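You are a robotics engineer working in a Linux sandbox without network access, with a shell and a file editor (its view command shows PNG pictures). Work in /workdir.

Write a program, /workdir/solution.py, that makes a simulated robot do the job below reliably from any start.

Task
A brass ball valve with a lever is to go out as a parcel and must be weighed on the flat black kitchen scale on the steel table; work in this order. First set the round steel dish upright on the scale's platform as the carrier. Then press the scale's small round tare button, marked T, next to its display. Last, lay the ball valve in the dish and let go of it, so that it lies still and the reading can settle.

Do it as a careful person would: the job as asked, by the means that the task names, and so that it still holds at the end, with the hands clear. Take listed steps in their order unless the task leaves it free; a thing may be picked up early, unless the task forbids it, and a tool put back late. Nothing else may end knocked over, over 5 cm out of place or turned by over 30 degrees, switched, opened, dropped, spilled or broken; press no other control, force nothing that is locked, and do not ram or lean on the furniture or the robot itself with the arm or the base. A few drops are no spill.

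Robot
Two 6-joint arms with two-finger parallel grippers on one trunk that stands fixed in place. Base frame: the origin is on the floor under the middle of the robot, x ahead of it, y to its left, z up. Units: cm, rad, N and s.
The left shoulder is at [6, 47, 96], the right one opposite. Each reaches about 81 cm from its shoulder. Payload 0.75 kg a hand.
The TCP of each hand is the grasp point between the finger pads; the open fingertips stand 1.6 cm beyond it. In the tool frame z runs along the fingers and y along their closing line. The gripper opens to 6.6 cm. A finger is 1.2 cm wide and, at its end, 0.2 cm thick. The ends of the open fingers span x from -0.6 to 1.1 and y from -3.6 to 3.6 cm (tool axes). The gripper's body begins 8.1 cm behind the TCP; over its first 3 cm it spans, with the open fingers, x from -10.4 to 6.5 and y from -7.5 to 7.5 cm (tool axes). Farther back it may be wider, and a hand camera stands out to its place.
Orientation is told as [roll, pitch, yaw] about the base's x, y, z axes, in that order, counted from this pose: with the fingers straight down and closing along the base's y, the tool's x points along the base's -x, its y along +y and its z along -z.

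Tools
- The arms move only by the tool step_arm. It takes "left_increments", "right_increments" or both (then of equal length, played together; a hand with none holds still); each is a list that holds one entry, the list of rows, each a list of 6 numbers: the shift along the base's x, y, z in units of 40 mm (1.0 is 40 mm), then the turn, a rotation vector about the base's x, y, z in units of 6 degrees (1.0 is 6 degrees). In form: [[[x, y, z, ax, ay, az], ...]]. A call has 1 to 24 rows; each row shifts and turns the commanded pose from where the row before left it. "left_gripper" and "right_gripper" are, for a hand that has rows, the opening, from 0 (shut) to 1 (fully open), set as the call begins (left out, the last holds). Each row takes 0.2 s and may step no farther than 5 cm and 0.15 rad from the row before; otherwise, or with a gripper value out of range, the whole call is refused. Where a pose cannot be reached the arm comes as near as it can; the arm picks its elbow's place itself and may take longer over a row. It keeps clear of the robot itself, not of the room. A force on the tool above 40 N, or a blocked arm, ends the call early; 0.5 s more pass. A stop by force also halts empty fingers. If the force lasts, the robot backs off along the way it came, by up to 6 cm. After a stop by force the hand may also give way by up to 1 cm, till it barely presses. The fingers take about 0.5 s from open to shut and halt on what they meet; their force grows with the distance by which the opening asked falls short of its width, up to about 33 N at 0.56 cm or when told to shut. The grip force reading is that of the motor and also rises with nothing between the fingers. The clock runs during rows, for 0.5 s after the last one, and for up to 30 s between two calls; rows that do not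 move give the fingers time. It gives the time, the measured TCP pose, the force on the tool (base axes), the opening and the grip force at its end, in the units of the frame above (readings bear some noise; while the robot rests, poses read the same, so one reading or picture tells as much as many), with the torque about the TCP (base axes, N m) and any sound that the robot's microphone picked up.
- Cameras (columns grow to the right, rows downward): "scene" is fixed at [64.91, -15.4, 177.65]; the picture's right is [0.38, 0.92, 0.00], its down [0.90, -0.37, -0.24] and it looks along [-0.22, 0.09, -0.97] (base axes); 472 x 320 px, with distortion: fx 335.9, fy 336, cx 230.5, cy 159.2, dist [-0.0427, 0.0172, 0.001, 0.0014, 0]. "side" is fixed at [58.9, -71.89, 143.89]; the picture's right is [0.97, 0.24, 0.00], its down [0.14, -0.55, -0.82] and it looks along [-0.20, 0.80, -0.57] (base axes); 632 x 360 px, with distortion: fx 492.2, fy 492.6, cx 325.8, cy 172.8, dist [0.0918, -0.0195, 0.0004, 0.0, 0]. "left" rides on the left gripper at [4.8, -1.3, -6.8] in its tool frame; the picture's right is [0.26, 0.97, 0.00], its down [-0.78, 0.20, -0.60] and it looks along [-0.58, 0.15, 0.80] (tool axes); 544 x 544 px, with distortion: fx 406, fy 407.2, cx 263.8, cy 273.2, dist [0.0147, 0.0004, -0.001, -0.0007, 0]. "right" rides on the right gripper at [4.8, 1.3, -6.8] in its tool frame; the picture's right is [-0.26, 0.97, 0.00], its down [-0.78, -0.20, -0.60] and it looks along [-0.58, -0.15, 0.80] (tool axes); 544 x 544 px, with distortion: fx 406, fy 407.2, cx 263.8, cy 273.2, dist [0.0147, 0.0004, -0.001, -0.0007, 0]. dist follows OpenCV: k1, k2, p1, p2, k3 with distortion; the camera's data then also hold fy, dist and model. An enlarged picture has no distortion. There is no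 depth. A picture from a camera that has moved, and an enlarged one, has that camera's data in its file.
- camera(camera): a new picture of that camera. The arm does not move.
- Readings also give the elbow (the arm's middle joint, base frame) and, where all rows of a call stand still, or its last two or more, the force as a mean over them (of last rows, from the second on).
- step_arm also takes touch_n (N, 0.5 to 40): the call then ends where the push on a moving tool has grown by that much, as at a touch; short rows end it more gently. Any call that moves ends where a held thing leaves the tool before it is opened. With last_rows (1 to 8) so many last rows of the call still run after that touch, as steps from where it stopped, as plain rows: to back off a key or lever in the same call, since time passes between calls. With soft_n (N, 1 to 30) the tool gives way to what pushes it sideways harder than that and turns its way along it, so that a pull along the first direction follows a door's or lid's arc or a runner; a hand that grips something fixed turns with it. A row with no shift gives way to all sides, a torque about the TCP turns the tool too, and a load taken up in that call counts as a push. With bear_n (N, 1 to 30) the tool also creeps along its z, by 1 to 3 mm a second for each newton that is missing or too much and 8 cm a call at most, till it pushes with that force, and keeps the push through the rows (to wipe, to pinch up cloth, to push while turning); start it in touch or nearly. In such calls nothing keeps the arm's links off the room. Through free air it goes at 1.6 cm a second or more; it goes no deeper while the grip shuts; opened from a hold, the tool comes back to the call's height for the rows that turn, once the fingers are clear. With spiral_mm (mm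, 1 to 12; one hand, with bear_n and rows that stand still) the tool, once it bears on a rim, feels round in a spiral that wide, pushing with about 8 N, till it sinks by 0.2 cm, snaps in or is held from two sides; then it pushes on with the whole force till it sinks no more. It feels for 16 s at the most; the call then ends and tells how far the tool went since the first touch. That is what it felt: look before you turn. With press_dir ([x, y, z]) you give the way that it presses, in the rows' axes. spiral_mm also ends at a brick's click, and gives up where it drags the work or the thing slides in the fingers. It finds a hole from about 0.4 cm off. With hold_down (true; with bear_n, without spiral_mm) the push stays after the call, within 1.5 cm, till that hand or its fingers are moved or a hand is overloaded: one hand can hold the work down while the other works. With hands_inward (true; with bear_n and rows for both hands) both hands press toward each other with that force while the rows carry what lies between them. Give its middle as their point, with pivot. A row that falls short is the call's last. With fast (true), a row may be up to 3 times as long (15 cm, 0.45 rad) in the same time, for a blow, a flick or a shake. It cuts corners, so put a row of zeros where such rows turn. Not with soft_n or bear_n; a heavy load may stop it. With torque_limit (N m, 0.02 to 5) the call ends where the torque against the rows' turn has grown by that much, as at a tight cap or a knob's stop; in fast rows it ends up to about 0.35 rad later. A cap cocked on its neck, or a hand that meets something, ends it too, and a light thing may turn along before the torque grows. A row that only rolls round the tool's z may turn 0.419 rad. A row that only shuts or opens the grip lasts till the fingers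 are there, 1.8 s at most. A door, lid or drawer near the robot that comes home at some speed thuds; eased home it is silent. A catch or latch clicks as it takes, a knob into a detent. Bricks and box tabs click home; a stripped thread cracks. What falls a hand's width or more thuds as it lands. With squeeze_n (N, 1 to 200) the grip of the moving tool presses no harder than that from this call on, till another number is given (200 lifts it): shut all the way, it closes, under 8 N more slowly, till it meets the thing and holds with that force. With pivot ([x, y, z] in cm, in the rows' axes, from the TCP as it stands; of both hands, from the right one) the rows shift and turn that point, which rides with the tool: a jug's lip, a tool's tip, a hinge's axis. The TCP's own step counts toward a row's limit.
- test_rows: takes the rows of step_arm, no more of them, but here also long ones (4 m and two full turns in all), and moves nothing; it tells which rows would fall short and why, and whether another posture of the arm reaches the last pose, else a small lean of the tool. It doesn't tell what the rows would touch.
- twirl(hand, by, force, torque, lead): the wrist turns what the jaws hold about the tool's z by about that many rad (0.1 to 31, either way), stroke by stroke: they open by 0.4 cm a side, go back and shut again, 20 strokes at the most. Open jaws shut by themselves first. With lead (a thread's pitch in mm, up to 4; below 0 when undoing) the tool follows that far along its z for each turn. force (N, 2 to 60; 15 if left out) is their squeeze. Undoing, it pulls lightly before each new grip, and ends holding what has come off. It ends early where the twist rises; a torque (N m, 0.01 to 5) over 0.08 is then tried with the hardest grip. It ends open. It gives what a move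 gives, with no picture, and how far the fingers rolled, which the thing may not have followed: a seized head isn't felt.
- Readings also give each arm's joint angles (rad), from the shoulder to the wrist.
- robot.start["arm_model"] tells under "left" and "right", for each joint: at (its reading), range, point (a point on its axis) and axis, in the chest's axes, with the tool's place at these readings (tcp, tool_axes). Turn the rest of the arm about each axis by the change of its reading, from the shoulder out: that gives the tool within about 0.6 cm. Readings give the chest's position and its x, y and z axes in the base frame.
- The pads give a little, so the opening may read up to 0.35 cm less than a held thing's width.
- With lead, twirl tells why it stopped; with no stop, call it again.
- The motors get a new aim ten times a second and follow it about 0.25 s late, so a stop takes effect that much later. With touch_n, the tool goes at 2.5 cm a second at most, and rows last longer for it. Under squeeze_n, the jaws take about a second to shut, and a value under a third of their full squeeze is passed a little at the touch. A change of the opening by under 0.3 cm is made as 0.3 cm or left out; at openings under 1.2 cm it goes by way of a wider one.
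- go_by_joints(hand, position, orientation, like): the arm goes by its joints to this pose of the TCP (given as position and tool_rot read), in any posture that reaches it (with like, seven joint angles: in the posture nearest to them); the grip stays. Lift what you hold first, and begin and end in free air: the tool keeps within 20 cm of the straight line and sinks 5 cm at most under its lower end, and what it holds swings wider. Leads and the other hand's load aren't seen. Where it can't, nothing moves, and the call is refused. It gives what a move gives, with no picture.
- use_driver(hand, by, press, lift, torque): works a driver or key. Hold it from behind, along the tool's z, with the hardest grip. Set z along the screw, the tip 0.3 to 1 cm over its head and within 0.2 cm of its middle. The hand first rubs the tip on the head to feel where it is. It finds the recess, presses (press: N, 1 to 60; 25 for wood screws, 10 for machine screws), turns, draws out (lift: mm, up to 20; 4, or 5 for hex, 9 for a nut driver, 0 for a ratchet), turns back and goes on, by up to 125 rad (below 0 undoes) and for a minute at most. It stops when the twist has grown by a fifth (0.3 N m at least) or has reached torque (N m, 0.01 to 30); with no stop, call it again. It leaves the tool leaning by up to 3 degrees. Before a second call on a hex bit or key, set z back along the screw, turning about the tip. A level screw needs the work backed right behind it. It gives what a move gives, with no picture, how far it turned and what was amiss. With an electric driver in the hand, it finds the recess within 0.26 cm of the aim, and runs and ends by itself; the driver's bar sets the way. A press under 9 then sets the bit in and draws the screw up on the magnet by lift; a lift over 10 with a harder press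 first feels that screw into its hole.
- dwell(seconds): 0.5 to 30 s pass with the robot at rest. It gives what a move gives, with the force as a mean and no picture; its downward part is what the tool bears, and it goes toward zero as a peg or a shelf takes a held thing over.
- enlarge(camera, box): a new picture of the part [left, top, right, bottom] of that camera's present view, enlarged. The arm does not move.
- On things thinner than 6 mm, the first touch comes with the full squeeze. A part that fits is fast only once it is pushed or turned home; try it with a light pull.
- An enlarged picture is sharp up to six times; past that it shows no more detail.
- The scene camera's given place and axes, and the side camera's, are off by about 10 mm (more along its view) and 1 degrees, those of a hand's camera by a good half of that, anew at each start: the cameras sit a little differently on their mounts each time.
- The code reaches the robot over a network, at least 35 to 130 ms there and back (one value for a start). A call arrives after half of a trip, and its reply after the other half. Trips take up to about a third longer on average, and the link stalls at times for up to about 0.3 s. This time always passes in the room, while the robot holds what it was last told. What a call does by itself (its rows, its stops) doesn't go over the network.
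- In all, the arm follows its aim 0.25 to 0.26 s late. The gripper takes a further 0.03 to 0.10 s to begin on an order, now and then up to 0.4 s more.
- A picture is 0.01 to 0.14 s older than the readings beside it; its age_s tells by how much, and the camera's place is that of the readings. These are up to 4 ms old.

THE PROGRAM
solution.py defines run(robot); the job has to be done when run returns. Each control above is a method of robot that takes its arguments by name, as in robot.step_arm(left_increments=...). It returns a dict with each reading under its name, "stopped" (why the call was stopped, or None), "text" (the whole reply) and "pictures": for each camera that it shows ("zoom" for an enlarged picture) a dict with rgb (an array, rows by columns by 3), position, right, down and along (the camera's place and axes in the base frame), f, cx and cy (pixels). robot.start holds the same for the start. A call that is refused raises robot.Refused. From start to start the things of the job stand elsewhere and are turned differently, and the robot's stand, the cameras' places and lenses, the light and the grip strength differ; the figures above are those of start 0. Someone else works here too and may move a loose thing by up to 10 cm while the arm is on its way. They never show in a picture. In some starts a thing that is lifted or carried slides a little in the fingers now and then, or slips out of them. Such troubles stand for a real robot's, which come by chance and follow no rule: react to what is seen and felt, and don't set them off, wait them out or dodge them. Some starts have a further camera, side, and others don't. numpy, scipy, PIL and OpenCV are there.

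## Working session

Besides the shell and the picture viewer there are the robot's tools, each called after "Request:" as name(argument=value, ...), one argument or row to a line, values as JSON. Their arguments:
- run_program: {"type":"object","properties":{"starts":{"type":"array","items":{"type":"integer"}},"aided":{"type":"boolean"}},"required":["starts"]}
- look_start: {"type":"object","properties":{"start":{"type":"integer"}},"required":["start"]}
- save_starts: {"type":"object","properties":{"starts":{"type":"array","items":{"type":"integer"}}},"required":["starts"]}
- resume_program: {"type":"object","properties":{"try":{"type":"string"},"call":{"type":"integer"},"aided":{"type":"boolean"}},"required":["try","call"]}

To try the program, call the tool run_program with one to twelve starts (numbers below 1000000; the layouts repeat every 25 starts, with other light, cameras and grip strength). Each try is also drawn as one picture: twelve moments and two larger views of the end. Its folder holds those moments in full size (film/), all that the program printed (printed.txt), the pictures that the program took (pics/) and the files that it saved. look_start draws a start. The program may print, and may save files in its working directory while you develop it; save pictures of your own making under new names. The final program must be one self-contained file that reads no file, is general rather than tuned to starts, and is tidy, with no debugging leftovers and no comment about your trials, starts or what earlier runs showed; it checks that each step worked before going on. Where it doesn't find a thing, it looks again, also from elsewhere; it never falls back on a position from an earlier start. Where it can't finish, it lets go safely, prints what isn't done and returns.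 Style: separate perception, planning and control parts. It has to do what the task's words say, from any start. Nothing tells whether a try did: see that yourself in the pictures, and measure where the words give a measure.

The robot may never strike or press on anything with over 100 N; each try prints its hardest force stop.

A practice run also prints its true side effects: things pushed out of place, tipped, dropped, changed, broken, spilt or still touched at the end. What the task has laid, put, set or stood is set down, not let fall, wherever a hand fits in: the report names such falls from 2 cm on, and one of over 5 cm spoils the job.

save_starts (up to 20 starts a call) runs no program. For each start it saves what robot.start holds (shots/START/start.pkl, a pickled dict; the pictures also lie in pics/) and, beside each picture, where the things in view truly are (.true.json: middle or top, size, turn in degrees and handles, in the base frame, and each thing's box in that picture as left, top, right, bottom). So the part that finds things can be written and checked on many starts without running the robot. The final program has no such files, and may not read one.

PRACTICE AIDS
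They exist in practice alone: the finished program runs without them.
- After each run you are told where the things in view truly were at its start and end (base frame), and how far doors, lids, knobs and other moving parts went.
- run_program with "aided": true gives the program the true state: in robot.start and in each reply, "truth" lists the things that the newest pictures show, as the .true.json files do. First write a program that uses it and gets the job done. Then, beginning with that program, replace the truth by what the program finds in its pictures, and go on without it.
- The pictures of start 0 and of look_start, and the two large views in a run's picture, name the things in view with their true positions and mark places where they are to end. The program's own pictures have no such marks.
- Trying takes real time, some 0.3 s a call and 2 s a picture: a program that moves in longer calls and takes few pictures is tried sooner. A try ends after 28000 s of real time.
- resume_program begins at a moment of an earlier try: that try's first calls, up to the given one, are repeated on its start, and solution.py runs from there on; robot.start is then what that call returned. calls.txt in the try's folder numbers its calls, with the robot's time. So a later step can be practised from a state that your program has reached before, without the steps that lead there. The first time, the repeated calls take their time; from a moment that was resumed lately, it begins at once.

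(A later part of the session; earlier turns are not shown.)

Request:
run_program(
  starts=[0,2,7,13,15,24],
  aided=true,
)

```text
start 0: the program ran to its end; ended at 250 s after 132 calls; force stops 0; side effects: none; picture: runs/009_start0/film.png
truly, at the start (base frame, cm): steel parts dish middle [39.5, -23.2, 87.1], turned -26.0 degrees; kitchen scale pan top [53.8, 11.2, 86.8], turned -90.0 degrees; kitchen scale tare button middle [43.4, 5.7, 86.9], slid to -0.0 (shut 0.0, open 0.2); ball valve middle [70.8, -18.0, 87.2], turned -175.0 degrees; kitchen scale middle [52.0, 11.2, 85.9], turned -90.0 degrees; stirring rod middle [50.0, -36.5, 85.3], turned 4.0 degrees; safety goggles middle [44.0, -48.0, 88.7], turned -70.0 degrees
truly, at the end (base frame, cm): steel parts dish middle [54.4, 11.5, 88.9], turned -21.0 degrees; kitchen scale pan top [53.8, 11.2, 86.8], turned -90.0 degrees; kitchen scale tare button middle [43.4, 5.7, 86.9], slid to -0.0 (shut 0.0, open 0.2); ball valve middle [53.2, 11.6, 90.4], turned 153.0 degrees; safety goggles middle [44.0, -48.0, 88.7], turned -70.0 degrees; stirring rod middle [50.0, -36.5, 85.3], turned 4.0 degrees; ball valve lever middle [51.9, 12.3, 93.0], turned to 0.0 degrees (shut 90.0, open 0.0); kitchen scale middle [52.0, 11.2, 85.9], turned -90.0 degrees; lab beaker middle [59.8, -50.0, 89.7], turned 0.0 degrees
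truly, parts that move: kitchen scale tare button slides from 0 (shut) to 2 (open) mm: -0 at the start, -0 to 2 on the way, -0 at the end; ball valve lever turns from 90 (shut) to 0 (open) degrees: 0 at the start, 0 to 0 on the way, 0 at the end
   !! heard 74 click
Done: the dish is on the scale, the scale is tared and the valve lies in the dish.
calls 132 clock 250.1

start 2: the program ran to its end; ended at 1226 s after 678 calls; force stops 0; side effects: spare ball valve on the floor; spare ball valve was dropped, not set down; picture: runs/009_start2/film.png
truly, at the start (base frame, cm): steel parts dish middle [38.7, -8.0, 87.1], turned -115.0 degrees; kitchen scale pan top [53.8, 23.4, 86.8], turned -90.0 degrees; kitchen scale tare button middle [43.4, 17.9, 86.9], slid to -0.0 (shut 0.0, open 0.2); ball valve middle [61.6, 7.3, 87.2], turned -44.0 degrees; kitchen scale middle [52.0, 23.4, 85.9], turned -90.0 degrees; ball valve lever middle [62.7, 6.3, 89.8], turned to 0.0 degrees (shut 90.0, open 0.0); stirring rod middle [50.0, -41.5, 85.3], turned 4.0 degrees; washing-up liquid middle [72.0, -20.6, 96.2], turned -90.0 degrees
truly, at the end (base frame, cm): steel parts dish middle [54.1, 23.0, 88.9], turned -114.0 degrees; kitchen scale pan top [53.8, 23.4, 86.8], turned -90.0 degrees; kitchen scale tare button middle [43.4, 17.9, 86.9], slid to -0.0 (shut 0.0, open 0.2); safety goggles middle [44.0, -53.0, 88.7], turned -70.0 degrees; stirring rod middle [50.0, -41.5, 85.3], turned 4.0 degrees; kitchen scale middle [52.0, 23.4, 85.9], turned -90.0 degrees; lab beaker middle [59.8, -55.0, 89.7], turned 0.0 degrees
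truly, parts that move: kitchen scale tare button slides from 0 (shut) to 2 (open) mm: -0 at the start, -0 to 1.3 on the way, -0 at the end; ball valve lever turns from 90 (shut) to 0 (open) degrees: 0 at the start, 0 to 0 on the way, -0 at the end; tap spout turns from 0 (shut) to 60 (open) degrees: 0 at the start, 0 to 0 on the way, 0 at the end
   !! heard 47 click
Setback: the fingers don't hold the valve
   !! heard 69 thud, thud
Setback: the valve is nowhere to be seen
Setback: the valve is nowhere to be seen
Setback: the valve is nowhere to be seen
Setback: the valve is nowhere to be seen
Setback: the valve is nowhere to be seen
Setback: the valve is nowhere to be seen
Setback: the valve is nowhere to be seen
Setback: the valve is nowhere to be seen
Setback: the valve is nowhere to be seen
Setback: the valve is nowhere to be seen
Setback: the valve is nowhere to be seen
Setback: the valve is nowhere to be seen
Setback: the valve is nowhere to be seen
Setback: the valve is nowhere to be seen
Setback: the valve is nowhere to be seen
Setback: the valve is nowhere to be seen
Setback: the valve is nowhere to be seen
Setback: the valve is nowhere to be seen
Setback: the valve is nowhere to be seen
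Setback: the valve is nowhere to be seen
Setback: the valve is nowhere to be seen
calls 678 clock 1225.7

start 7: the program ran to its end; ended at 158 s after 92 calls; force stops 2, the hardest at 40 N; side effects: none; picture: runs/009_start7/film.png
truly, at the start (base frame, cm): steel parts dish middle [43.7, -15.1, 87.1], turned -55.0 degrees; kitchen scale pan top [53.8, 8.9, 86.8], turned -90.0 degrees; kitchen scale tare button middle [43.4, 3.4, 86.9], slid to -0.0 (shut 0.0, open 0.2); ball valve middle [67.8, -7.7, 87.2], turned 125.0 degrees; kitchen scale middle [52.0, 8.9, 85.9], turned -90.0 degrees; ball valve lever middle [66.9, -6.5, 89.8], turned to 0.0 degrees (shut 90.0, open 0.0)
truly, at the end (base frame, cm): steel parts dish middle [53.9, 8.9, 88.9], turned -48.0 degrees; kitchen scale pan top [53.8, 8.9, 86.8], turned -90.0 degrees; kitchen scale tare button middle [43.4, 3.4, 86.9], slid to -0.0 (shut 0.0, open 0.2); ball valve middle [68.6, -6.4, 87.2], turned 174.0 degrees; ball valve lever middle [67.1, -6.3, 89.8], turned to 0.0 degrees (shut 90.0, open 0.0); kitchen scale middle [52.0, 8.9, 85.9], turned -90.0 degrees; washing-up liquid middle [72.0, -35.1, 96.2], turned -90.0 degrees
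truly, parts that move: kitchen scale tare button slides from 0 (shut) to 2 (open) mm: -0 at the start, -0 to 1.7 on the way, -0 at the end; ball valve lever turns from 90 (shut) to 0 (open) degrees: 0 at the start, 0 to 0 on the way, 0 at the end
olution.py", line 1404, in handle
    self.spin(arm, plan.path)
    ~~~~~~~~~^^^^^^^^^^^^^^^^
  File "solution.py", line 1585, in g
    t = time.process_time(); r = f(self, *a, **k)
                                 ~^^^^^^^^^^^^^^^
  File "solution.py", line 1426, in spin
    arm.move([shift(0, 0, 1.0) @ tools[-1] @ shift(0, 0, -2.0), backed_off(tools[-1])], 1.0)
    ~~~~~~~~^^^^^^^^^^^^^^^^^^^^^^^^^^^^^^^^^^^^^^^^^^^^^^^^^^^^^^^^^^^^^^^^^^^^^^^^^^^^^^^^
  File "solution.py", line 1585, in g
    t = time.process_time(); r = f(self, *a, **k)
                                 ~^^^^^^^^^^^^^^^
  File "solution.py", line 1143, in move
    self.glide([goal] if attempt else knots, pace)
    ~~~~~~~~~~^^^^^^^^^^^^^^^^^^^^^^^^^^^^^^^^^^^^
  File "solution.py", line 1137, in glide
    self.send(aims + aims[-1:])
    ~~~~~~~~~^^^^^^^^^^^^^^^^^^
  File "solution.py", line 1113, in send
    raise Setback(f"the {self.hand} arm was stopped: {self.state['stopped']}")
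<run_path>.Setback: the right arm was stopped: stopped in row 4 (right hand): the force on the tool passed its limit at 40 N (the readings are from after the stop); the commanded pose is now the measured one

During handling of the above exception, another exception occurred:

Traceback (most recent call last):
  File "solution.py", line 1604, in run
    job = Job(spy); _JOB.append(job); job.run()
                                      ~~~~~~~^^
  File "solution.py", line 1505, in run
    self.recover()
    ~~~~~~~~~~~~^^
  File "solution.py", line 1585, in g
    t = time.process_time(); r = f(self, *a, **k)
                                 ~^^^^^^^^^^^^^^^
  File "solution.py", line 1517, in recover
    arm.move([backed_off(arm.pose())], 1.0)
    ~~~~~~~~^^^^^^^^^^^^^^^^^^^^^^^^^^^^^^^
  File "solution.py", line 1585, in g
    t = time.process_time(); r = f(self, *a, **k)
                                 ~^^^^^^^^^^^^^^^
  File "solution.py", line 1143, in move
    self.glide([goal] if attempt else knots, pace)
    ~~~~~~~~~~^^^^^^^^^^^^^^^^^^^^^^^^^^^^^^^^^^^^
  File "solution.py", line 1137, in glide
    self.send(aims + aims[-1:])
    ~~~~~~~~~^^^^^^^^^^^^^^^^^^
  File "solution.py", line 1113, in send
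    raise Setback(f"the {self.hand} arm was stopped: {self.state['stopped']}")
<run_path>.Setback: the right arm was stopped: stopped in row 4 (right hand): the force on the tool passed its limit at 40 N (the readings are from after the stop); the commanded pose is now the measured one

calls 92 clock 157.9

start 13: the program ran to its end; ended at 575 s after 266 calls; force stops 0; side effects: none; picture: runs/009_start13/film.png
truly, at the start (base frame, cm): steel parts dish middle [48.1, -18.5, 87.1], turned 87.0 degrees; kitchen scale pan top [59.9, 8.0, 86.8], turned -90.0 degrees; kitchen scale tare button middle [49.5, 2.5, 86.9], slid to -0.0 (shut 0.0, open 0.2); ball valve middle [75.3, -17.5, 87.2], turned 83.0 degrees; stirring rod middle [50.0, -46.5, 85.3], turned 4.0 degrees; kitchen scale middle [58.1, 8.0, 85.9], turned -90.0 degrees; safety goggles middle [44.0, -58.0, 88.7], turned -70.0 degrees; ball valve lever middle [75.5, -16.0, 89.8], turned to 0.0 degrees (shut 90.0, open 0.0); washing-up liquid middle [78.1, -36.0, 96.2], turned -90.0 degrees; lab beaker middle [59.8, -60.0, 89.7], turned 0.0 degrees
truly, at the end (base frame, cm): steel parts dish middle [59.6, 7.3, 88.9], turned 84.0 degrees; kitchen scale pan top [59.9, 8.0, 86.8], turned -90.0 degrees; kitchen scale tare button middle [49.5, 2.5, 86.9], slid to -0.0 (shut 0.0, open 0.2); ball valve middle [78.7, -15.8, 87.2], turned 108.0 degrees; ball valve lever middle [78.2, -14.4, 89.8], turned to 0.0 degrees (shut 90.0, open 0.0); washing-up liquid middle [78.1, -36.0, 96.2], turned -90.0 degrees; kitchen scale middle [58.1, 8.0, 85.9], turned -90.0 degrees; stirring rod middle [50.0, -46.5, 85.3], turned 4.0 degrees; measuring jug middle [76.5, -55.0, 92.2],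 turned 0.0 degrees; lab beaker middle [59.8, -60.0, 89.7], turned 0.0 degrees
truly, parts that move: kitchen scale tare button slides from 0 (shut) to 2 (open) mm: -0 at the start, -0 to 1.4 on the way, -0 at the end; ball valve lever turns from 90 (shut) to 0 (open) degrees: 0 at the start, 0 to 0 on the way, 0 at the end
Setback: the fingers don't hold the dish
   !! heard 63 click
Setback: the valve has been moved
Setback: the valve has been moved
   !! out of reach at call 142
Setback: no hand can take the valve where it is
Setback: no hand can take the valve where it is
Setback: no hand can take the valve where it is
Setback: no hand can take the valve where it is
Setback: no hand can take the valve where it is
Setback: no hand can take the valve where it is
Setback: no hand can take the valve where it is
Setback: no hand can take the valve where it is
Setback: no hand can take the valve where it is
Setback: no hand can take the valve where it is
Setback: no hand can take the valve where it is
Setback: no hand can take the valve where it is
Setback: no hand can take the valve where it is
Setback: no hand can take the valve where it is
Setback: no hand can take the valve where it is
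calls 266 clock 575.0

start 15: the program ran to its end; ended at 329 s after 202 calls; force stops 5, the hardest at 40 N; side effects: spare ball valve is still touched; picture: runs/009_start15/film.png
truly, at the start (base frame, cm): steel parts dish middle [40.9, -13.1, 87.1], turned -108.0 degrees; kitchen scale pan top [53.8, 16.0, 86.8], turned -90.0 degrees; kitchen scale tare button middle [43.4, 10.5, 86.9], slid to -0.0 (shut 0.0, open 0.2); ball valve middle [74.1, -15.7, 87.2], turned 42.0 degrees; kitchen scale middle [52.0, 16.0, 85.9], turned -90.0 degrees; stirring rod middle [50.0, -41.5, 85.3], turned 4.0 degrees
truly, at the end (base frame, cm): steel parts dish middle [53.8, 15.6, 88.9], turned -101.0 degrees; kitchen scale pan top [53.8, 16.0, 86.8], turned -90.0 degrees; kitchen scale tare button middle [43.4, 10.5, 86.9], slid to -0.0 (shut 0.0, open 0.2); ball valve middle [75.1, -17.1, 87.2], turned 10.0 degrees; ball valve lever middle [76.6, -16.8, 89.8], turned to -0.0 degrees (shut 90.0, open 0.0); washing-up liquid middle [72.0, -28.0, 95.8]; stirring rod middle [50.0, -41.5, 85.3], turned 4.0 degrees; measuring jug middle [76.5, -50.0, 92.2], turned 0.0 degrees; kitchen scale middle [52.0, 16.0, 85.9], turned -90.0 degrees; lab beaker middle [59.8, -55.0, 89.7], turned 0.0 degrees; fluxed brass coupling middle [70.0, -61.0, 86.4], turned 15.0 degrees
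truly, parts that move: kitchen scale tare button slides from 0 (shut) to 2 (open) mm: -0 at the start, -0 to 0.9 on the way, -0 at the end; ball valve lever turns from 90 (shut) to 0 (open) degrees: 0 at the start, 0 to 0 on the way, -0 at the end
ndle
    self.take(arm, plan.grip)
    ~~~~~~~~~^^^^^^^^^^^^^^^^
  File "solution.py", line 1585, in g
    t = time.process_time(); r = f(self, *a, **k)
                                 ~^^^^^^^^^^^^^^^
  File "solution.py", line 1434, in take
    arm.move([shift(0, 0, carrying_lift(grip.name, False)) @ frame @ grip.lift], 0.7, tolerance=0.7)
    ~~~~~~~~^^^^^^^^^^^^^^^^^^^^^^^^^^^^^^^^^^^^^^^^^^^^^^^^^^^^^^^^^^^^^^^^^^^^^^^^^^^^^^^^^^^^^^^^
  File "solution.py", line 1585, in g
    t = time.process_time(); r = f(self, *a, **k)
                                 ~^^^^^^^^^^^^^^^
  File "solution.py", line 1143, in move
    self.glide([goal] if attempt else knots, pace)
    ~~~~~~~~~~^^^^^^^^^^^^^^^^^^^^^^^^^^^^^^^^^^^^
  File "solution.py", line 1137, in glide
    self.send(aims + aims[-1:])
    ~~~~~~~~~^^^^^^^^^^^^^^^^^^
  File "solution.py", line 1113, in send
    raise Setback(f"the {self.hand} arm was stopped: {self.state['stopped']}")
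<run_path>.Setback: the right arm was stopped: stopped in row 3 (right hand): the force on the tool passed its limit at 40 N (the readings are from after the stop); the commanded pose is now the measured one

During handling of the above exception, another exception occurred:

Traceback (most recent call last):
  File "solution.py", line 1604, in run
    job = Job(spy); _JOB.append(job); job.run()
                                      ~~~~~~~^^
  File "solution.py", line 1505, in run
    self.recover()
    ~~~~~~~~~~~~^^
  File "solution.py", line 1585, in g
    t = time.process_time(); r = f(self, *a, **k)
                                 ~^^^^^^^^^^^^^^^
  File "solution.py", line 1514, in recover
    self.set_down(arm, grip, tool)
    ~~~~~~~~~~~~~^^^^^^^^^^^^^^^^^
  File "solution.py", line 1450, in set_down
    arm.feel_down(2.6, 0.6)
    ~~~~~~~~~~~~~^^^^^^^^^^
  File "solution.py", line 1585, in g
    t = time.process_time(); r = f(self, *a, **k)
                                 ~^^^^^^^^^^^^^^^
  File "solution.py", line 1158, in feel_down
    self.send(self.aims_for(blend(last, goal, (0.5, 1.0)), last))
    ~~~~~~~~~^^^^^^^^^^^^^^^^^^^^^^^^^^^^^^^^^^^^^^^^^^^^^^^^^^^^
  File "solution.py", line 1113, in send
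    raise Setback(f"the {self.hand} arm was stopped: {self.state['stopped']}")
<run_path>.Setback: the right arm was stopped: stopped in row 2 (right hand): the force on the tool passed its limit at 40 N (the readings are from after the stop); the commanded pose is now the measured one

calls 202 clock 329.1

start 24: the program ran to its end; ended at 840 s after 491 calls; force stops 12, the hardest at 40 N; side effects: none; picture: runs/009_start24/film.png
truly, at the start (base frame, cm): steel parts dish middle [45.6, -23.8, 87.1], turned -82.0 degrees; kitchen scale pan top [53.8, 2.5, 86.8], turned -90.0 degrees; kitchen scale tare button middle [43.4, -3.0, 86.9], slid to -0.0 (shut 0.0, open 0.2); ball valve middle [71.8, -30.9, 87.2], turned -52.0 degrees; kitchen scale middle [52.0, 2.5, 85.9], turned -90.0 degrees
truly, at the end (base frame, cm): steel parts dish middle [55.2, 7.7, 88.9], turned -92.0 degrees; kitchen scale pan top [55.2, 7.3, 86.8], turned -89.0 degrees; kitchen scale tare button middle [44.9, 1.6, 86.9], slid to -0.0 (shut 0.0, open 0.2); ball valve middle [55.5, 7.0, 90.4], turned -59.0 degrees; stirring rod middle [50.0, -56.5, 85.3], turned 4.0 degrees; ball valve lever middle [56.2, 5.7, 93.0], turned to 0.0 degrees (shut 90.0, open 0.0); kitchen scale middle [53.4, 7.3, 85.9], turned -89.0 degrees; safety goggles middle [44.0, -68.0, 88.7], turned -70.0 degrees
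truly, parts that move: kitchen scale tare button slides from 0 (shut) to 2 (open) mm: -0 at the start, -0 to 2 on the way, -0 at the end; ball valve lever turns from 90 (shut) to 0 (open) degrees: 0 at the start, 0 to 0 on the way, 0 at the end
are from after the stop); the commanded pose is now the measured one
   !! stopped at call 221 stopped in row 3 (right hand): the force on the tool passed its limit at 40 N (the readings are from after the stop); the commanded pose is now the measured one
Setback: the right arm was stopped: stopped in row 3 (right hand): the force on the tool passed its limit at 40 N (the readings are from after the stop); the commanded pose is now the measured one
   !! stopped at call 249 stopped in row 3 (right hand): the force on the tool passed its limit at 40 N (the readings are from after the stop); the commanded pose is now the measured one
Setback: the right arm was stopped: stopped in row 3 (right hand): the force on the tool passed its limit at 40 N (the readings are from after the stop); the commanded pose is now the measured one
   !! stopped at call 277 stopped in row 3 (right hand): the force on the tool passed its limit at 40 N (the readings are from after the stop); the commanded pose is now the measured one
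Setback: the right arm was stopped: stopped in row 3 (right hand): the force on the tool passed its limit at 40 N (the readings are from after the stop); the commanded pose is now the measured one
   !! stopped at call 305 stopped in row 3 (right hand): the force on the tool passed its limit at 40 N (the readings are from after the stop); the commanded pose is now the measured one
Setback: the right arm was stopped: stopped in row 3 (right hand): the force on the tool passed its limit at 40 N (the readings are from after the stop); the commanded pose is now the measured one
   !! stopped at call 335 stopped in row 2 (right hand): the force on the tool passed its limit at 40 N (the readings are from after the stop); the commanded pose is now the measured one
Setback: the right arm was stopped: stopped in row 2 (right hand): the force on the tool passed its limit at 40 N (the readings are from after the stop); the commanded pose is now the measured one
   !! stopped at call 364 stopped in row 2 (right hand): the force on the tool passed its limit at 40 N (the readings are from after the stop); the commanded pose is now the measured one
Setback: the right arm was stopped: stopped in row 2 (right hand): the force on the tool passed its limit at 40 N (the readings are from after the stop); the commanded pose is now the measured one
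   !! heard 433 click
Done: the dish is on the scale, the scale is tared and the valve lies in the dish.
calls 491 clock 839.5
```

```bash
cd /workdir
sed -n '/> tare/,$p' runs/009_start2/trace.txt | cut -c1-220 | head -60
```

```text
[39 77s] > tare()
[40 81s]   move(2..[39.59 23.03 99.27] yaw 145 tilt 0, 3.00, inf) -> None (0.0s) left err [-0.02  0.1  -0.46] F [-11.2, 8.3, -2.2] w 6.60
[41 81s]   sight(scale, view, 0.03) -> Sighting([51.98 23.37 86.7 ] yaw -1 tilt 0 cam [ 0.35 -0.18 -0.05] score 0.82) (0.4s) | true [52.0, 23.4, 85.9] yaw -90.0 tilt 0
[42]   opening left 0.0 w 0.00 
[43 85s]   move(2..[43.61 17.57 92.07] yaw 127 tilt 0, 3.00, inf) -> None (0.0s) left err [-0.15  0.06 -0.35] F [-12.5, 10.3, 0.0] w 0.00
[44 87s]   move(1..[43.61 17.57 89.57] yaw 127 tilt 0, 0.70) -> None (0.0s) left err [-0.16 -0.   -0.04] F [0.3, -0.6, 5.1] w 0.00
   !! heard 47 click
[47 90s]   feel_down(2.00, 0.80) -> True (0.0s) [43.37 17.6  88.53] yaw 127 tilt 0 F [1.4, -1.8, 8.7] w 0.00
[48 92s]   move(1..[43.61 17.57 92.57] yaw 127 tilt 0, 1.00) -> None (0.0s) left err [ 0.2  -0.   -0.09] F [0.3, 0.1, -9.1] w 0.00
[49 96s]   move(2..[ 29.  33. 110.] yaw 180 tilt 0, 3.00, inf) -> None (0.0s) left err [ 0.06 -0.19  0.98] F [7.6, -5.8, 2.3] w 0.00
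[50]   opening left 6.6 w 6.60 
[51 98s]   sight(scale, view, 0.00) -> Sighting([52.02 23.24 86.72] yaw -1 tilt 0 cam [0. 0. 0.] score 0.89) (0.3s) | true [52.0, 23.4, 85.9] yaw -90.0 tilt 0
[51 98s]   display_is_zero() -> True (0.3s) 
[51 98s] > survey()
[52 98s]   sight(scale, view, 0.00) -> Sighting([51.89 23.15 86.7 ] yaw -1 tilt 0 cam [-0.  0.  0.] score 0.96) (0.2s) | true [52.0, 23.4, 85.9] yaw -90.0 tilt 0
[52 98s]   sight(dish, view, 0.00) -> Sighting([53.9  22.81 86.69] yaw 0 tilt 0 cam [ 0. -0.  0.] score 0.77) (0.2s) | true [54.1, 23.0, 88.9] yaw -114.0 tilt 0
[52 98s]   sight(valve, view, 0.00) -> Sighting([61.54  6.87 86.61] yaw -44 tilt 0 cam [0. 0. 0.] score 0.90) (0.4s) | true [61.6, 7.3, 87.2] yaw -44.0 tilt 0
[52 98s]   plan_handling(valve, False) -> Transfer(left Grip(valve at [-0.14 -0.02  0.63] lean 35 askew 10 open 6.6) to [53.9  22.81 89.69] yaw -50 tilt 0 final True cost 1.8) (1.9s) 
[52 98s] > inspect(left, valve)
[53 105s]   move(2..[54.04 12.13 97.47] yaw 144 tilt 20, 3.00, inf) -> None (0.0s) left err [-0.09 -0.02 -1.13] F [-19.1, 13.7, -5.1] w 6.60
[54 105s]   sight(valve, view, 0.03) -> Sighting([61.49  7.56 86.65] yaw -43 tilt 0 cam [0.46 0.26 1.05] score 0.93) (0.3s) | true [61.6, 7.3, 87.2] yaw -44.0 tilt 0
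[54 105s]   plan_handling(valve, False, left) -> Transfer(left Grip(valve at [-0.14 -0.02  0.63] lean 35 askew 10 open 6.6) to [53.9  22.81 89.69] yaw -50 tilt 0 final True cost 3.1) (0.5s) 
[54 105s] > take(left, Grip(valve at [-0.14 -0.02  0.63] lean 35 askew 10 open 6.6))
[55 108s]   move(2..[58.97  9.19 93.19] yaw 147 tilt 35, 3.00, inf) -> None (0.0s) left err [-0.12  0.07 -0.48] F [3.2, -1.4, 6.8] w 6.60
[56 108s]   follow(left, valve) -> Sighting([61.49  7.44 86.66] yaw -43 tilt 0 cam [0.01 0.   0.03] score 0.95) (0.2s) | true [61.6, 7.3, 87.2] yaw -44.0 tilt 0
[57 110s]   move(1..[60.29  8.23 89.95] yaw 147 tilt 35, 0.80) -> None (0.0s) left err [-0.01 -0.01  0.  ] F [-7.9, 4.5, 4.4] w 6.60
[58 110s]   follow(left, valve) -> Sighting([61.54  7.49 86.61] yaw -43 tilt 0 cam [0.   0.   0.01] score 0.92) (0.2s) | true [61.6, 7.3, 87.2] yaw -44.0 tilt 0
[59 112s]   move(1..[61.42  7.57 87.24] yaw 147 tilt 35, 0.80) -> None (0.0s) left err [-0.07  0.16 -0.34] F [-20.8, 16.6, 0.9] w 6.60
[60 112s]   follow(left, valve) -> Sighting([61.51  7.76 86.73] yaw -40 tilt 0 cam [0.01 0.03 0.01] score 0.87) (0.1s) | true [61.6, 7.3, 87.2] yaw -44.0 tilt 0
[63 116s]   move(1..[61.39  7.83 87.36] yaw 150 tilt 35, 0.60) -> None (0.0s) left err [ 0.   -0.04 -0.06] F [17.6, -14.4, -3.9] w 6.60
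[64]   opening left 0.0 w 3.44 | true [61.7, 7.5, 87.3] yaw -44.0 tilt 0
[66 121s]   move(1..[61.39  7.83 89.56] yaw 150 tilt 35, 0.70) -> None (0.0s) left err [0.21 0.08 0.54] F [23.0, -15.3, 1.7] w 1.51| true [61.7, 7.8, 87.2] yaw -34.0 tilt 0
[66 121s] > put(left, Grip(valve at [-0.14 -0.02  0.63] lean 35 askew 10 open 6.6), [53.9  22.81 89.69] yaw -50 tilt 0, True)
Setback: the fingers don't hold the valve
[66 121s] > recover()
[67 124s]   move(1..[59.06  9.37 95.95] yaw 150 tilt 36, 1.00) -> None (0.0s) left err [-0.15 -0.16 -1.37] F [22.1, -16.5, -3.1] w 1.51
[67 124s] > survey()
[68 128s]   move(2..[ 29.  33. 110.] yaw 180 tilt 0, 3.00, inf) -> None (0.0s) left err [ 0.17 -0.22  2.4 ] F [10.5, -7.1, 4.2] w 1.51
   !! heard 69 thud, thud
[69]   opening left 6.6 w 6.59 
[70 131s]   sight(scale, view, 0.00) -> Sighting([51.89 23.15 86.7 ] yaw -1 tilt 0 cam [-0.  0. -0.] score 0.96) (0.3s) | true [52.0, 23.4, 85.9] yaw -90.0 tilt 0
[70 131s]   sight(dish, view, 0.00) -> Sighting([53.9  22.81 86.69] yaw 0 tilt 0 cam [-0. -0. -0.] score 0.77) (0.2s) | true [54.1, 23.0, 88.9] yaw -114.0 tilt 0
[70 131s]   sight(valve, view, 0.00) -> None (0.0s) | true [-111.3, 69.0, 5.3] yaw -180.0 tilt 109
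[71 131s]   sight(valve, view, 0.00) -> None (0.0s) | true [-151.4, 80.6, 4.6] yaw 157.0 tilt 34
[71 131s] > search(valve)
[72 134s]   move(2..[ 46.15  17.03 109.69] yaw 145 tilt 15, 3.00, inf) -> None (0.0s) left err [ 0.06 -0.19 -0.47] F [-16.1, 12.8, -10.5] w 6.59
[73 134s]   sight(valve, view, 0.03) -> None (0.0s) | true [-160.6, 79.8, 1.6] yaw 168.0 tilt 105
[74 138s]   move(2..[ 29.  33. 110.] yaw 180 tilt 0, 3.00, inf) -> None (0.0s) left err [-0.06  0.07  1.11] F [9.4, -7.6, 6.6] w 6.59
[75 140s]   move(2..[ 34.33 -16.97 108.78] yaw -139 tilt 5, 3.00, inf) -> None (0.0s) right err [ 0.13  0.17 -0.6 ] F [-10.5, -11.2, -9.4] w 6.60
[76 140s]   sight(valve, view, 0.03) -> None (0.0s) | true [-160.6, 79.8, 1.6] yaw 168.0 tilt 105
[77 144s]   move(2..[ 29. -33. 110.] yaw 180 tilt 0, 3.00, inf) -> None (0.0s) right err [-0.18 -0.07  0.72] F [9.1, 6.3, 4.7] w 6.60
[78 146s]   move(2..[ 34.66  21.68 110.59] yaw 140 tilt 5, 3.00, inf) -> None (0.0s) left err [ 0.06 -0.08 -0.53] F [-9.7, 10.1, -9.2] w 6.59
[79 146s]   sight(valve, view, 0.03) -> None (0.0s) | true [-160.6, 79.8, 1.6] yaw 168.0 tilt 105
[80 150s]   move(2..[ 29.  33. 110.] yaw 180 tilt 0, 3.00, inf) -> None (0.0s) left err [-0.1   0.09  0.67] F [9.5, -7.4, 5.7] w 6.59
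[81 152s]   move(2..[ 35.33 -30.26 109.74] yaw -157 tilt 0, 3.00, inf) -> None (0.0s) right err [ 0.26  0.12 -0.52] F [-10.9, -5.4, -8.4] w 6.60
[82 152s]   sight(valve, view, 0.03) -> None (0.0s) | true [-160.6, 79.8, 1.6] yaw 168.0 tilt 105
[83 154s]   move(2..[ 29. -33. 110.] yaw 180 tilt 0, 3.00, inf) -> None (0.0s) right err [-0.27 -0.18  0.58] F [10.2, 5.7, 5.6] w 6.60
[84 156s]   move(2..[ 32.78  35.57 110.59] yaw 159 tilt 5, 3.00, inf) -> None (0.0s) left err [ 0.18 -0.01 -0.25] F [-9.4, 3.0, -6.1] w 6.59
[85 156s]   sight(valve, view, 0.03) -> None (0.0s) | true [-160.6, 79.8, 1.6] yaw 168.0 tilt 105
[86 158s]   move(2..[ 29.  33. 110.] yaw 180 tilt 0, 3.00, inf) -> None (0.0s) left err [-0.16  0.04  0.37] F [10.6, -6.0, 5.2] w 6.59
```

View /workdir/runs/009_start2/film.png

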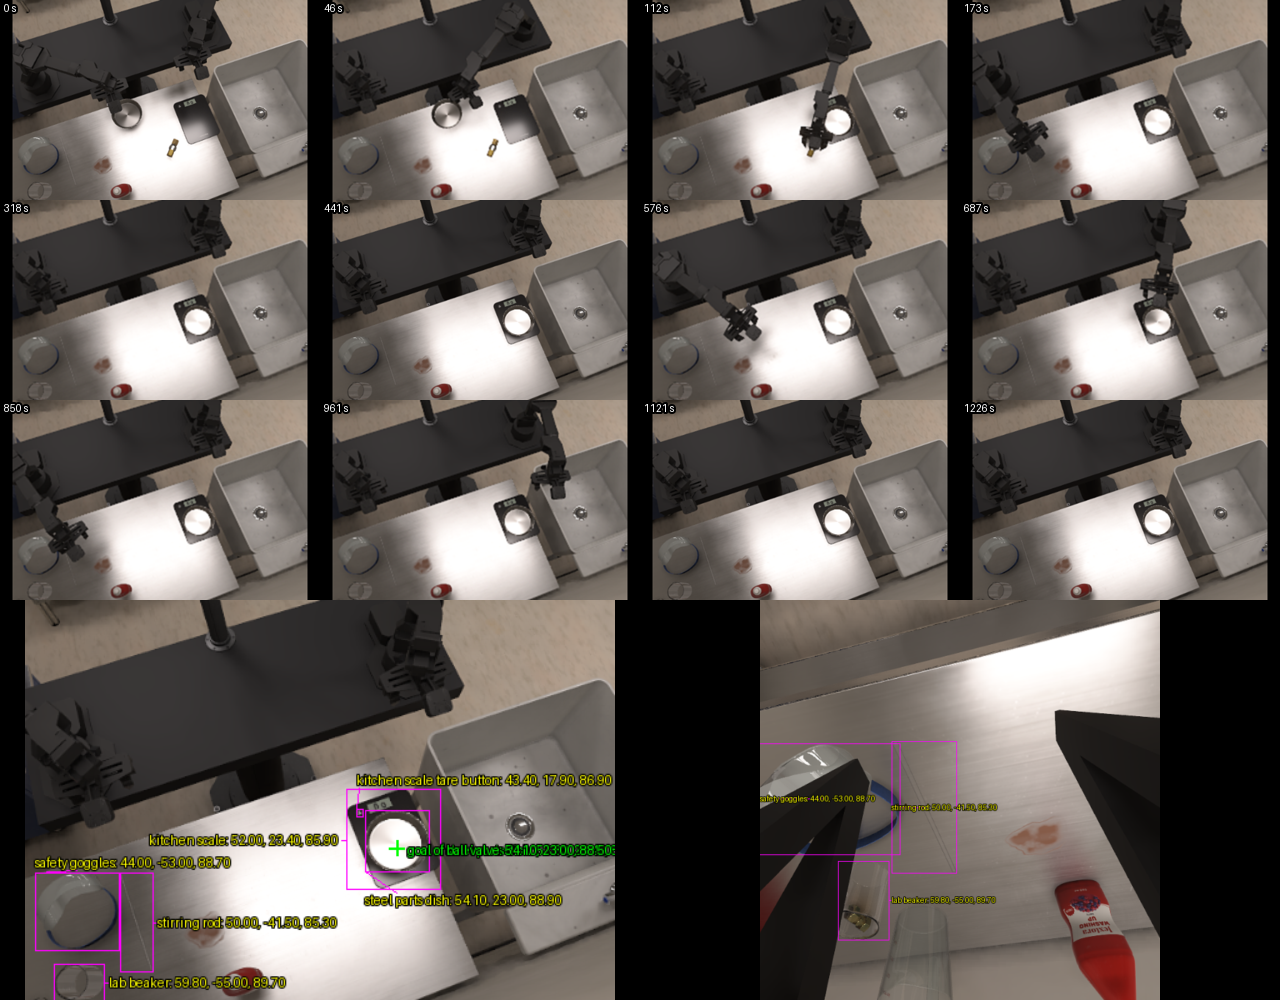

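```bash
cd /workdir; ls; wc -l src/*.py; cat build.py; cat dev/tail.py
```

```text
build.py
dev
mont.py
pics
runs
shots
solution.py
src
start0
tab.py
truth.py
v
  139 src/a_common.py
  473 src/b_perception.py
  454 src/c_planning.py
  109 src/d_control.py
  354 src/e_job.py
 1529 total
import glob,sys
src=''.join(open(f).read() for f in sorted(glob.glob('/workdir/src/*.py')))
if 'final' not in sys.argv: src+=open('/workdir/dev/tail.py').read()
open('/workdir/solution.py','w').write(src)
compile(src,'solution.py','exec')
print('built',len(src.splitlines()),'lines', 'final' if 'final' in sys.argv else 'dev')


# ---- development tail
import pickle, time, traceback, functools
np.set_printoptions(precision=2, suppress=True, linewidth=200)
_LOG = []
_OUT = open('trace.txt', 'w')
import builtins
def print(*a, **k):
    builtins.print(*a, file=_OUT, flush=True)
    if not str(a[0]).startswith('['): builtins.print(*a)
_TRUTH = {}
class _Spy:
    def __init__(s, robot):
        s.r = robot; s.start = robot.start; s.Refused = robot.Refused; s.state = robot.start; s.n = 0
        for t in robot.start.get('truth', []): _TRUTH[t['name']] = t
    def __getattr__(s, name):
        f = getattr(s.r, name)
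        def call(**k):
            r = f(**k); s.n += 1
            if 'left_position' in r: s.state = r
            for t in r.get('truth', []): _TRUTH[t['name']] = t
            job = _JOB[0] if _JOB else None
            _LOG.append((name, dict(r, args=k, n=s.n, state={a: b for a, b in s.state.items() if a not in ('pictures', 'truth')},
                skew=job and {h: a.skew.copy() for h, a in job.arms.items()}, mounts=job and dict(job.eyes.mounts), fixed=job and dict(job.eyes.fixed), world=job and dict(vars(job.world)), aim=job and {h: a.aim.copy() for h, a in job.arms.items()})))
            if 'out of reach' in r.get('text', ''): print('   !! out of reach at call', s.n)
            if r.get('stopped'): print('   !! stopped at call', s.n, r['stopped'])
            if r.get('heard'): print('   !! heard', s.n, r['heard'])
            return r
        return call
_JOB = []
def _ps(T):
    return 'None' if T is None else '%s yaw %.0f tilt %.0f' % (origin(T), heading(T) / DEG, np.arccos(np.clip(abs(T[2, 2]), 0, 1)) / DEG)
_NAMES = {'valve': 'ball valve', 'dish': 'steel parts dish', 'scale': 'kitchen scale', 'bottle': 'washing-up liquid'}
def _ts(name):
    t = _TRUTH.get(_NAMES.get(name))
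    return '' if not t else '| true %s yaw %s tilt %s' % (t.get('centre'), t.get('yaw'), t.get('tilt'))
def _fmt(a):
    if isinstance(a, Arm): return a.hand
    if isinstance(a, Grip): return 'Grip(%s at %s lean %.0f askew %.0f open %.1f)' % (a.name, origin(a.take), np.arccos(-a.take[2, 2]) / DEG, rotation_between(a.hold, a.take)[2] / DEG, a.opening)
    if isinstance(a, Transfer): return 'Transfer(%s %s to %s final %s cost %.1f)' % (a.hand, _fmt(a.grip), _ps(a.place), a.final, a.cost)
    if isinstance(a, Spin): return 'Spin(%s %s -> %s lean %.0f cost %.1f)' % (a.hand, origin(a.path[1] @ inverse(FINGERTIP)), origin(a.path[-1] @ inverse(FINGERTIP)), np.arccos(-a.path[0][2, 2]) / DEG, a.cost)
    if isinstance(a, Sighting): return 'Sighting(%s cam %s score %.2f)' % (_ps(a.pose), a.camera_turn / DEG, a.score)
    if isinstance(a, np.ndarray) and a.shape == (4, 4): return _ps(a)
    if isinstance(a, (list, tuple)) or isinstance(a, np.ndarray) and a.ndim == 3: return '%d..' % len(a) + _fmt(a[-1])
    if isinstance(a, View): return 'view'
    if isinstance(a, float): return '%.2f' % a
    return str(a)[:90]
def _trace(cls, name, before=False, extra=None):
    f = getattr(cls, name, None)
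    if f is None: return
    @functools.wraps(f)
    def g(self, *a, **k):
        spy = _JOB[0].robot
        if before: print('[%d %.0fs] > %s(%s)' % (spy.n, spy.state['clock'], name, ', '.join(map(_fmt, a))))
        t = time.process_time(); r = f(self, *a, **k)
        if not before: print('[%d %.0fs]   %s(%s) -> %s (%.1fs) %s' % (spy.n, spy.state['clock'], name, ', '.join(map(_fmt, a)), _fmt(r), time.process_time() - t, extra(self, a, r) if extra else ''))
        return r
    setattr(cls, name, g)
for _n in ('survey', 'calibrate', 'take', 'put', 'tare', 'search', 'recover', 'inspect', 'spin', 'check_result'): _trace(Job, _n, True)
_trace(Job, 'sight', extra=lambda s, a, r: _ts(a[0]))
_trace(Job, 'note_bottle', extra=lambda s, a, r: _ps(s.world.bottle) + _ts('bottle') + ' skew ' + str({h: x.skew / DEG for h, x in s.arms.items()}))
for _n in ('plan_handling', 'display_is_zero'): _trace(Job, _n)
_trace(Job, 'follow', extra=lambda s, a, r: _ts(a[1]))
_trace(Arm, 'move', extra=lambda s, a, r: '%s err %s F %s w %.2f' % (s.hand, origin(s.pose()) - origin(a[0][-1]), s.state[s.hand + '_contact_force'], s.width()) + (_ts(_JOB[0].load[1].name) if _JOB[0].load else ''))
_trace(Arm, 'feel_down', extra=lambda s, a, r: '%s F %s w %.2f' % (_ps(s.pose()), s.state[s.hand + '_contact_force'], s.width()))
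_so = Arm.set_opening
def _set_opening(s, o):
    n = s.robot.n; _so(s, o)
    if s.robot.n > n: print('[%d]   opening %s %.1f w %.2f %s' % (s.robot.n, s.hand, o, s.width(), _ts(_JOB[0].load[1].name) if _JOB[0].load else ''))
Arm.set_opening = _set_opening
def run(robot):
    spy = _Spy(robot)
    try:
        job = Job(spy); _JOB.append(job); job.run()
    except Exception:
        print(traceback.format_exc())
    finally:
        print('calls', spy.n, 'clock', spy.state['clock'])
        _OUT.close(); pickle.dump(_LOG, open('log.pkl', 'wb'))
```

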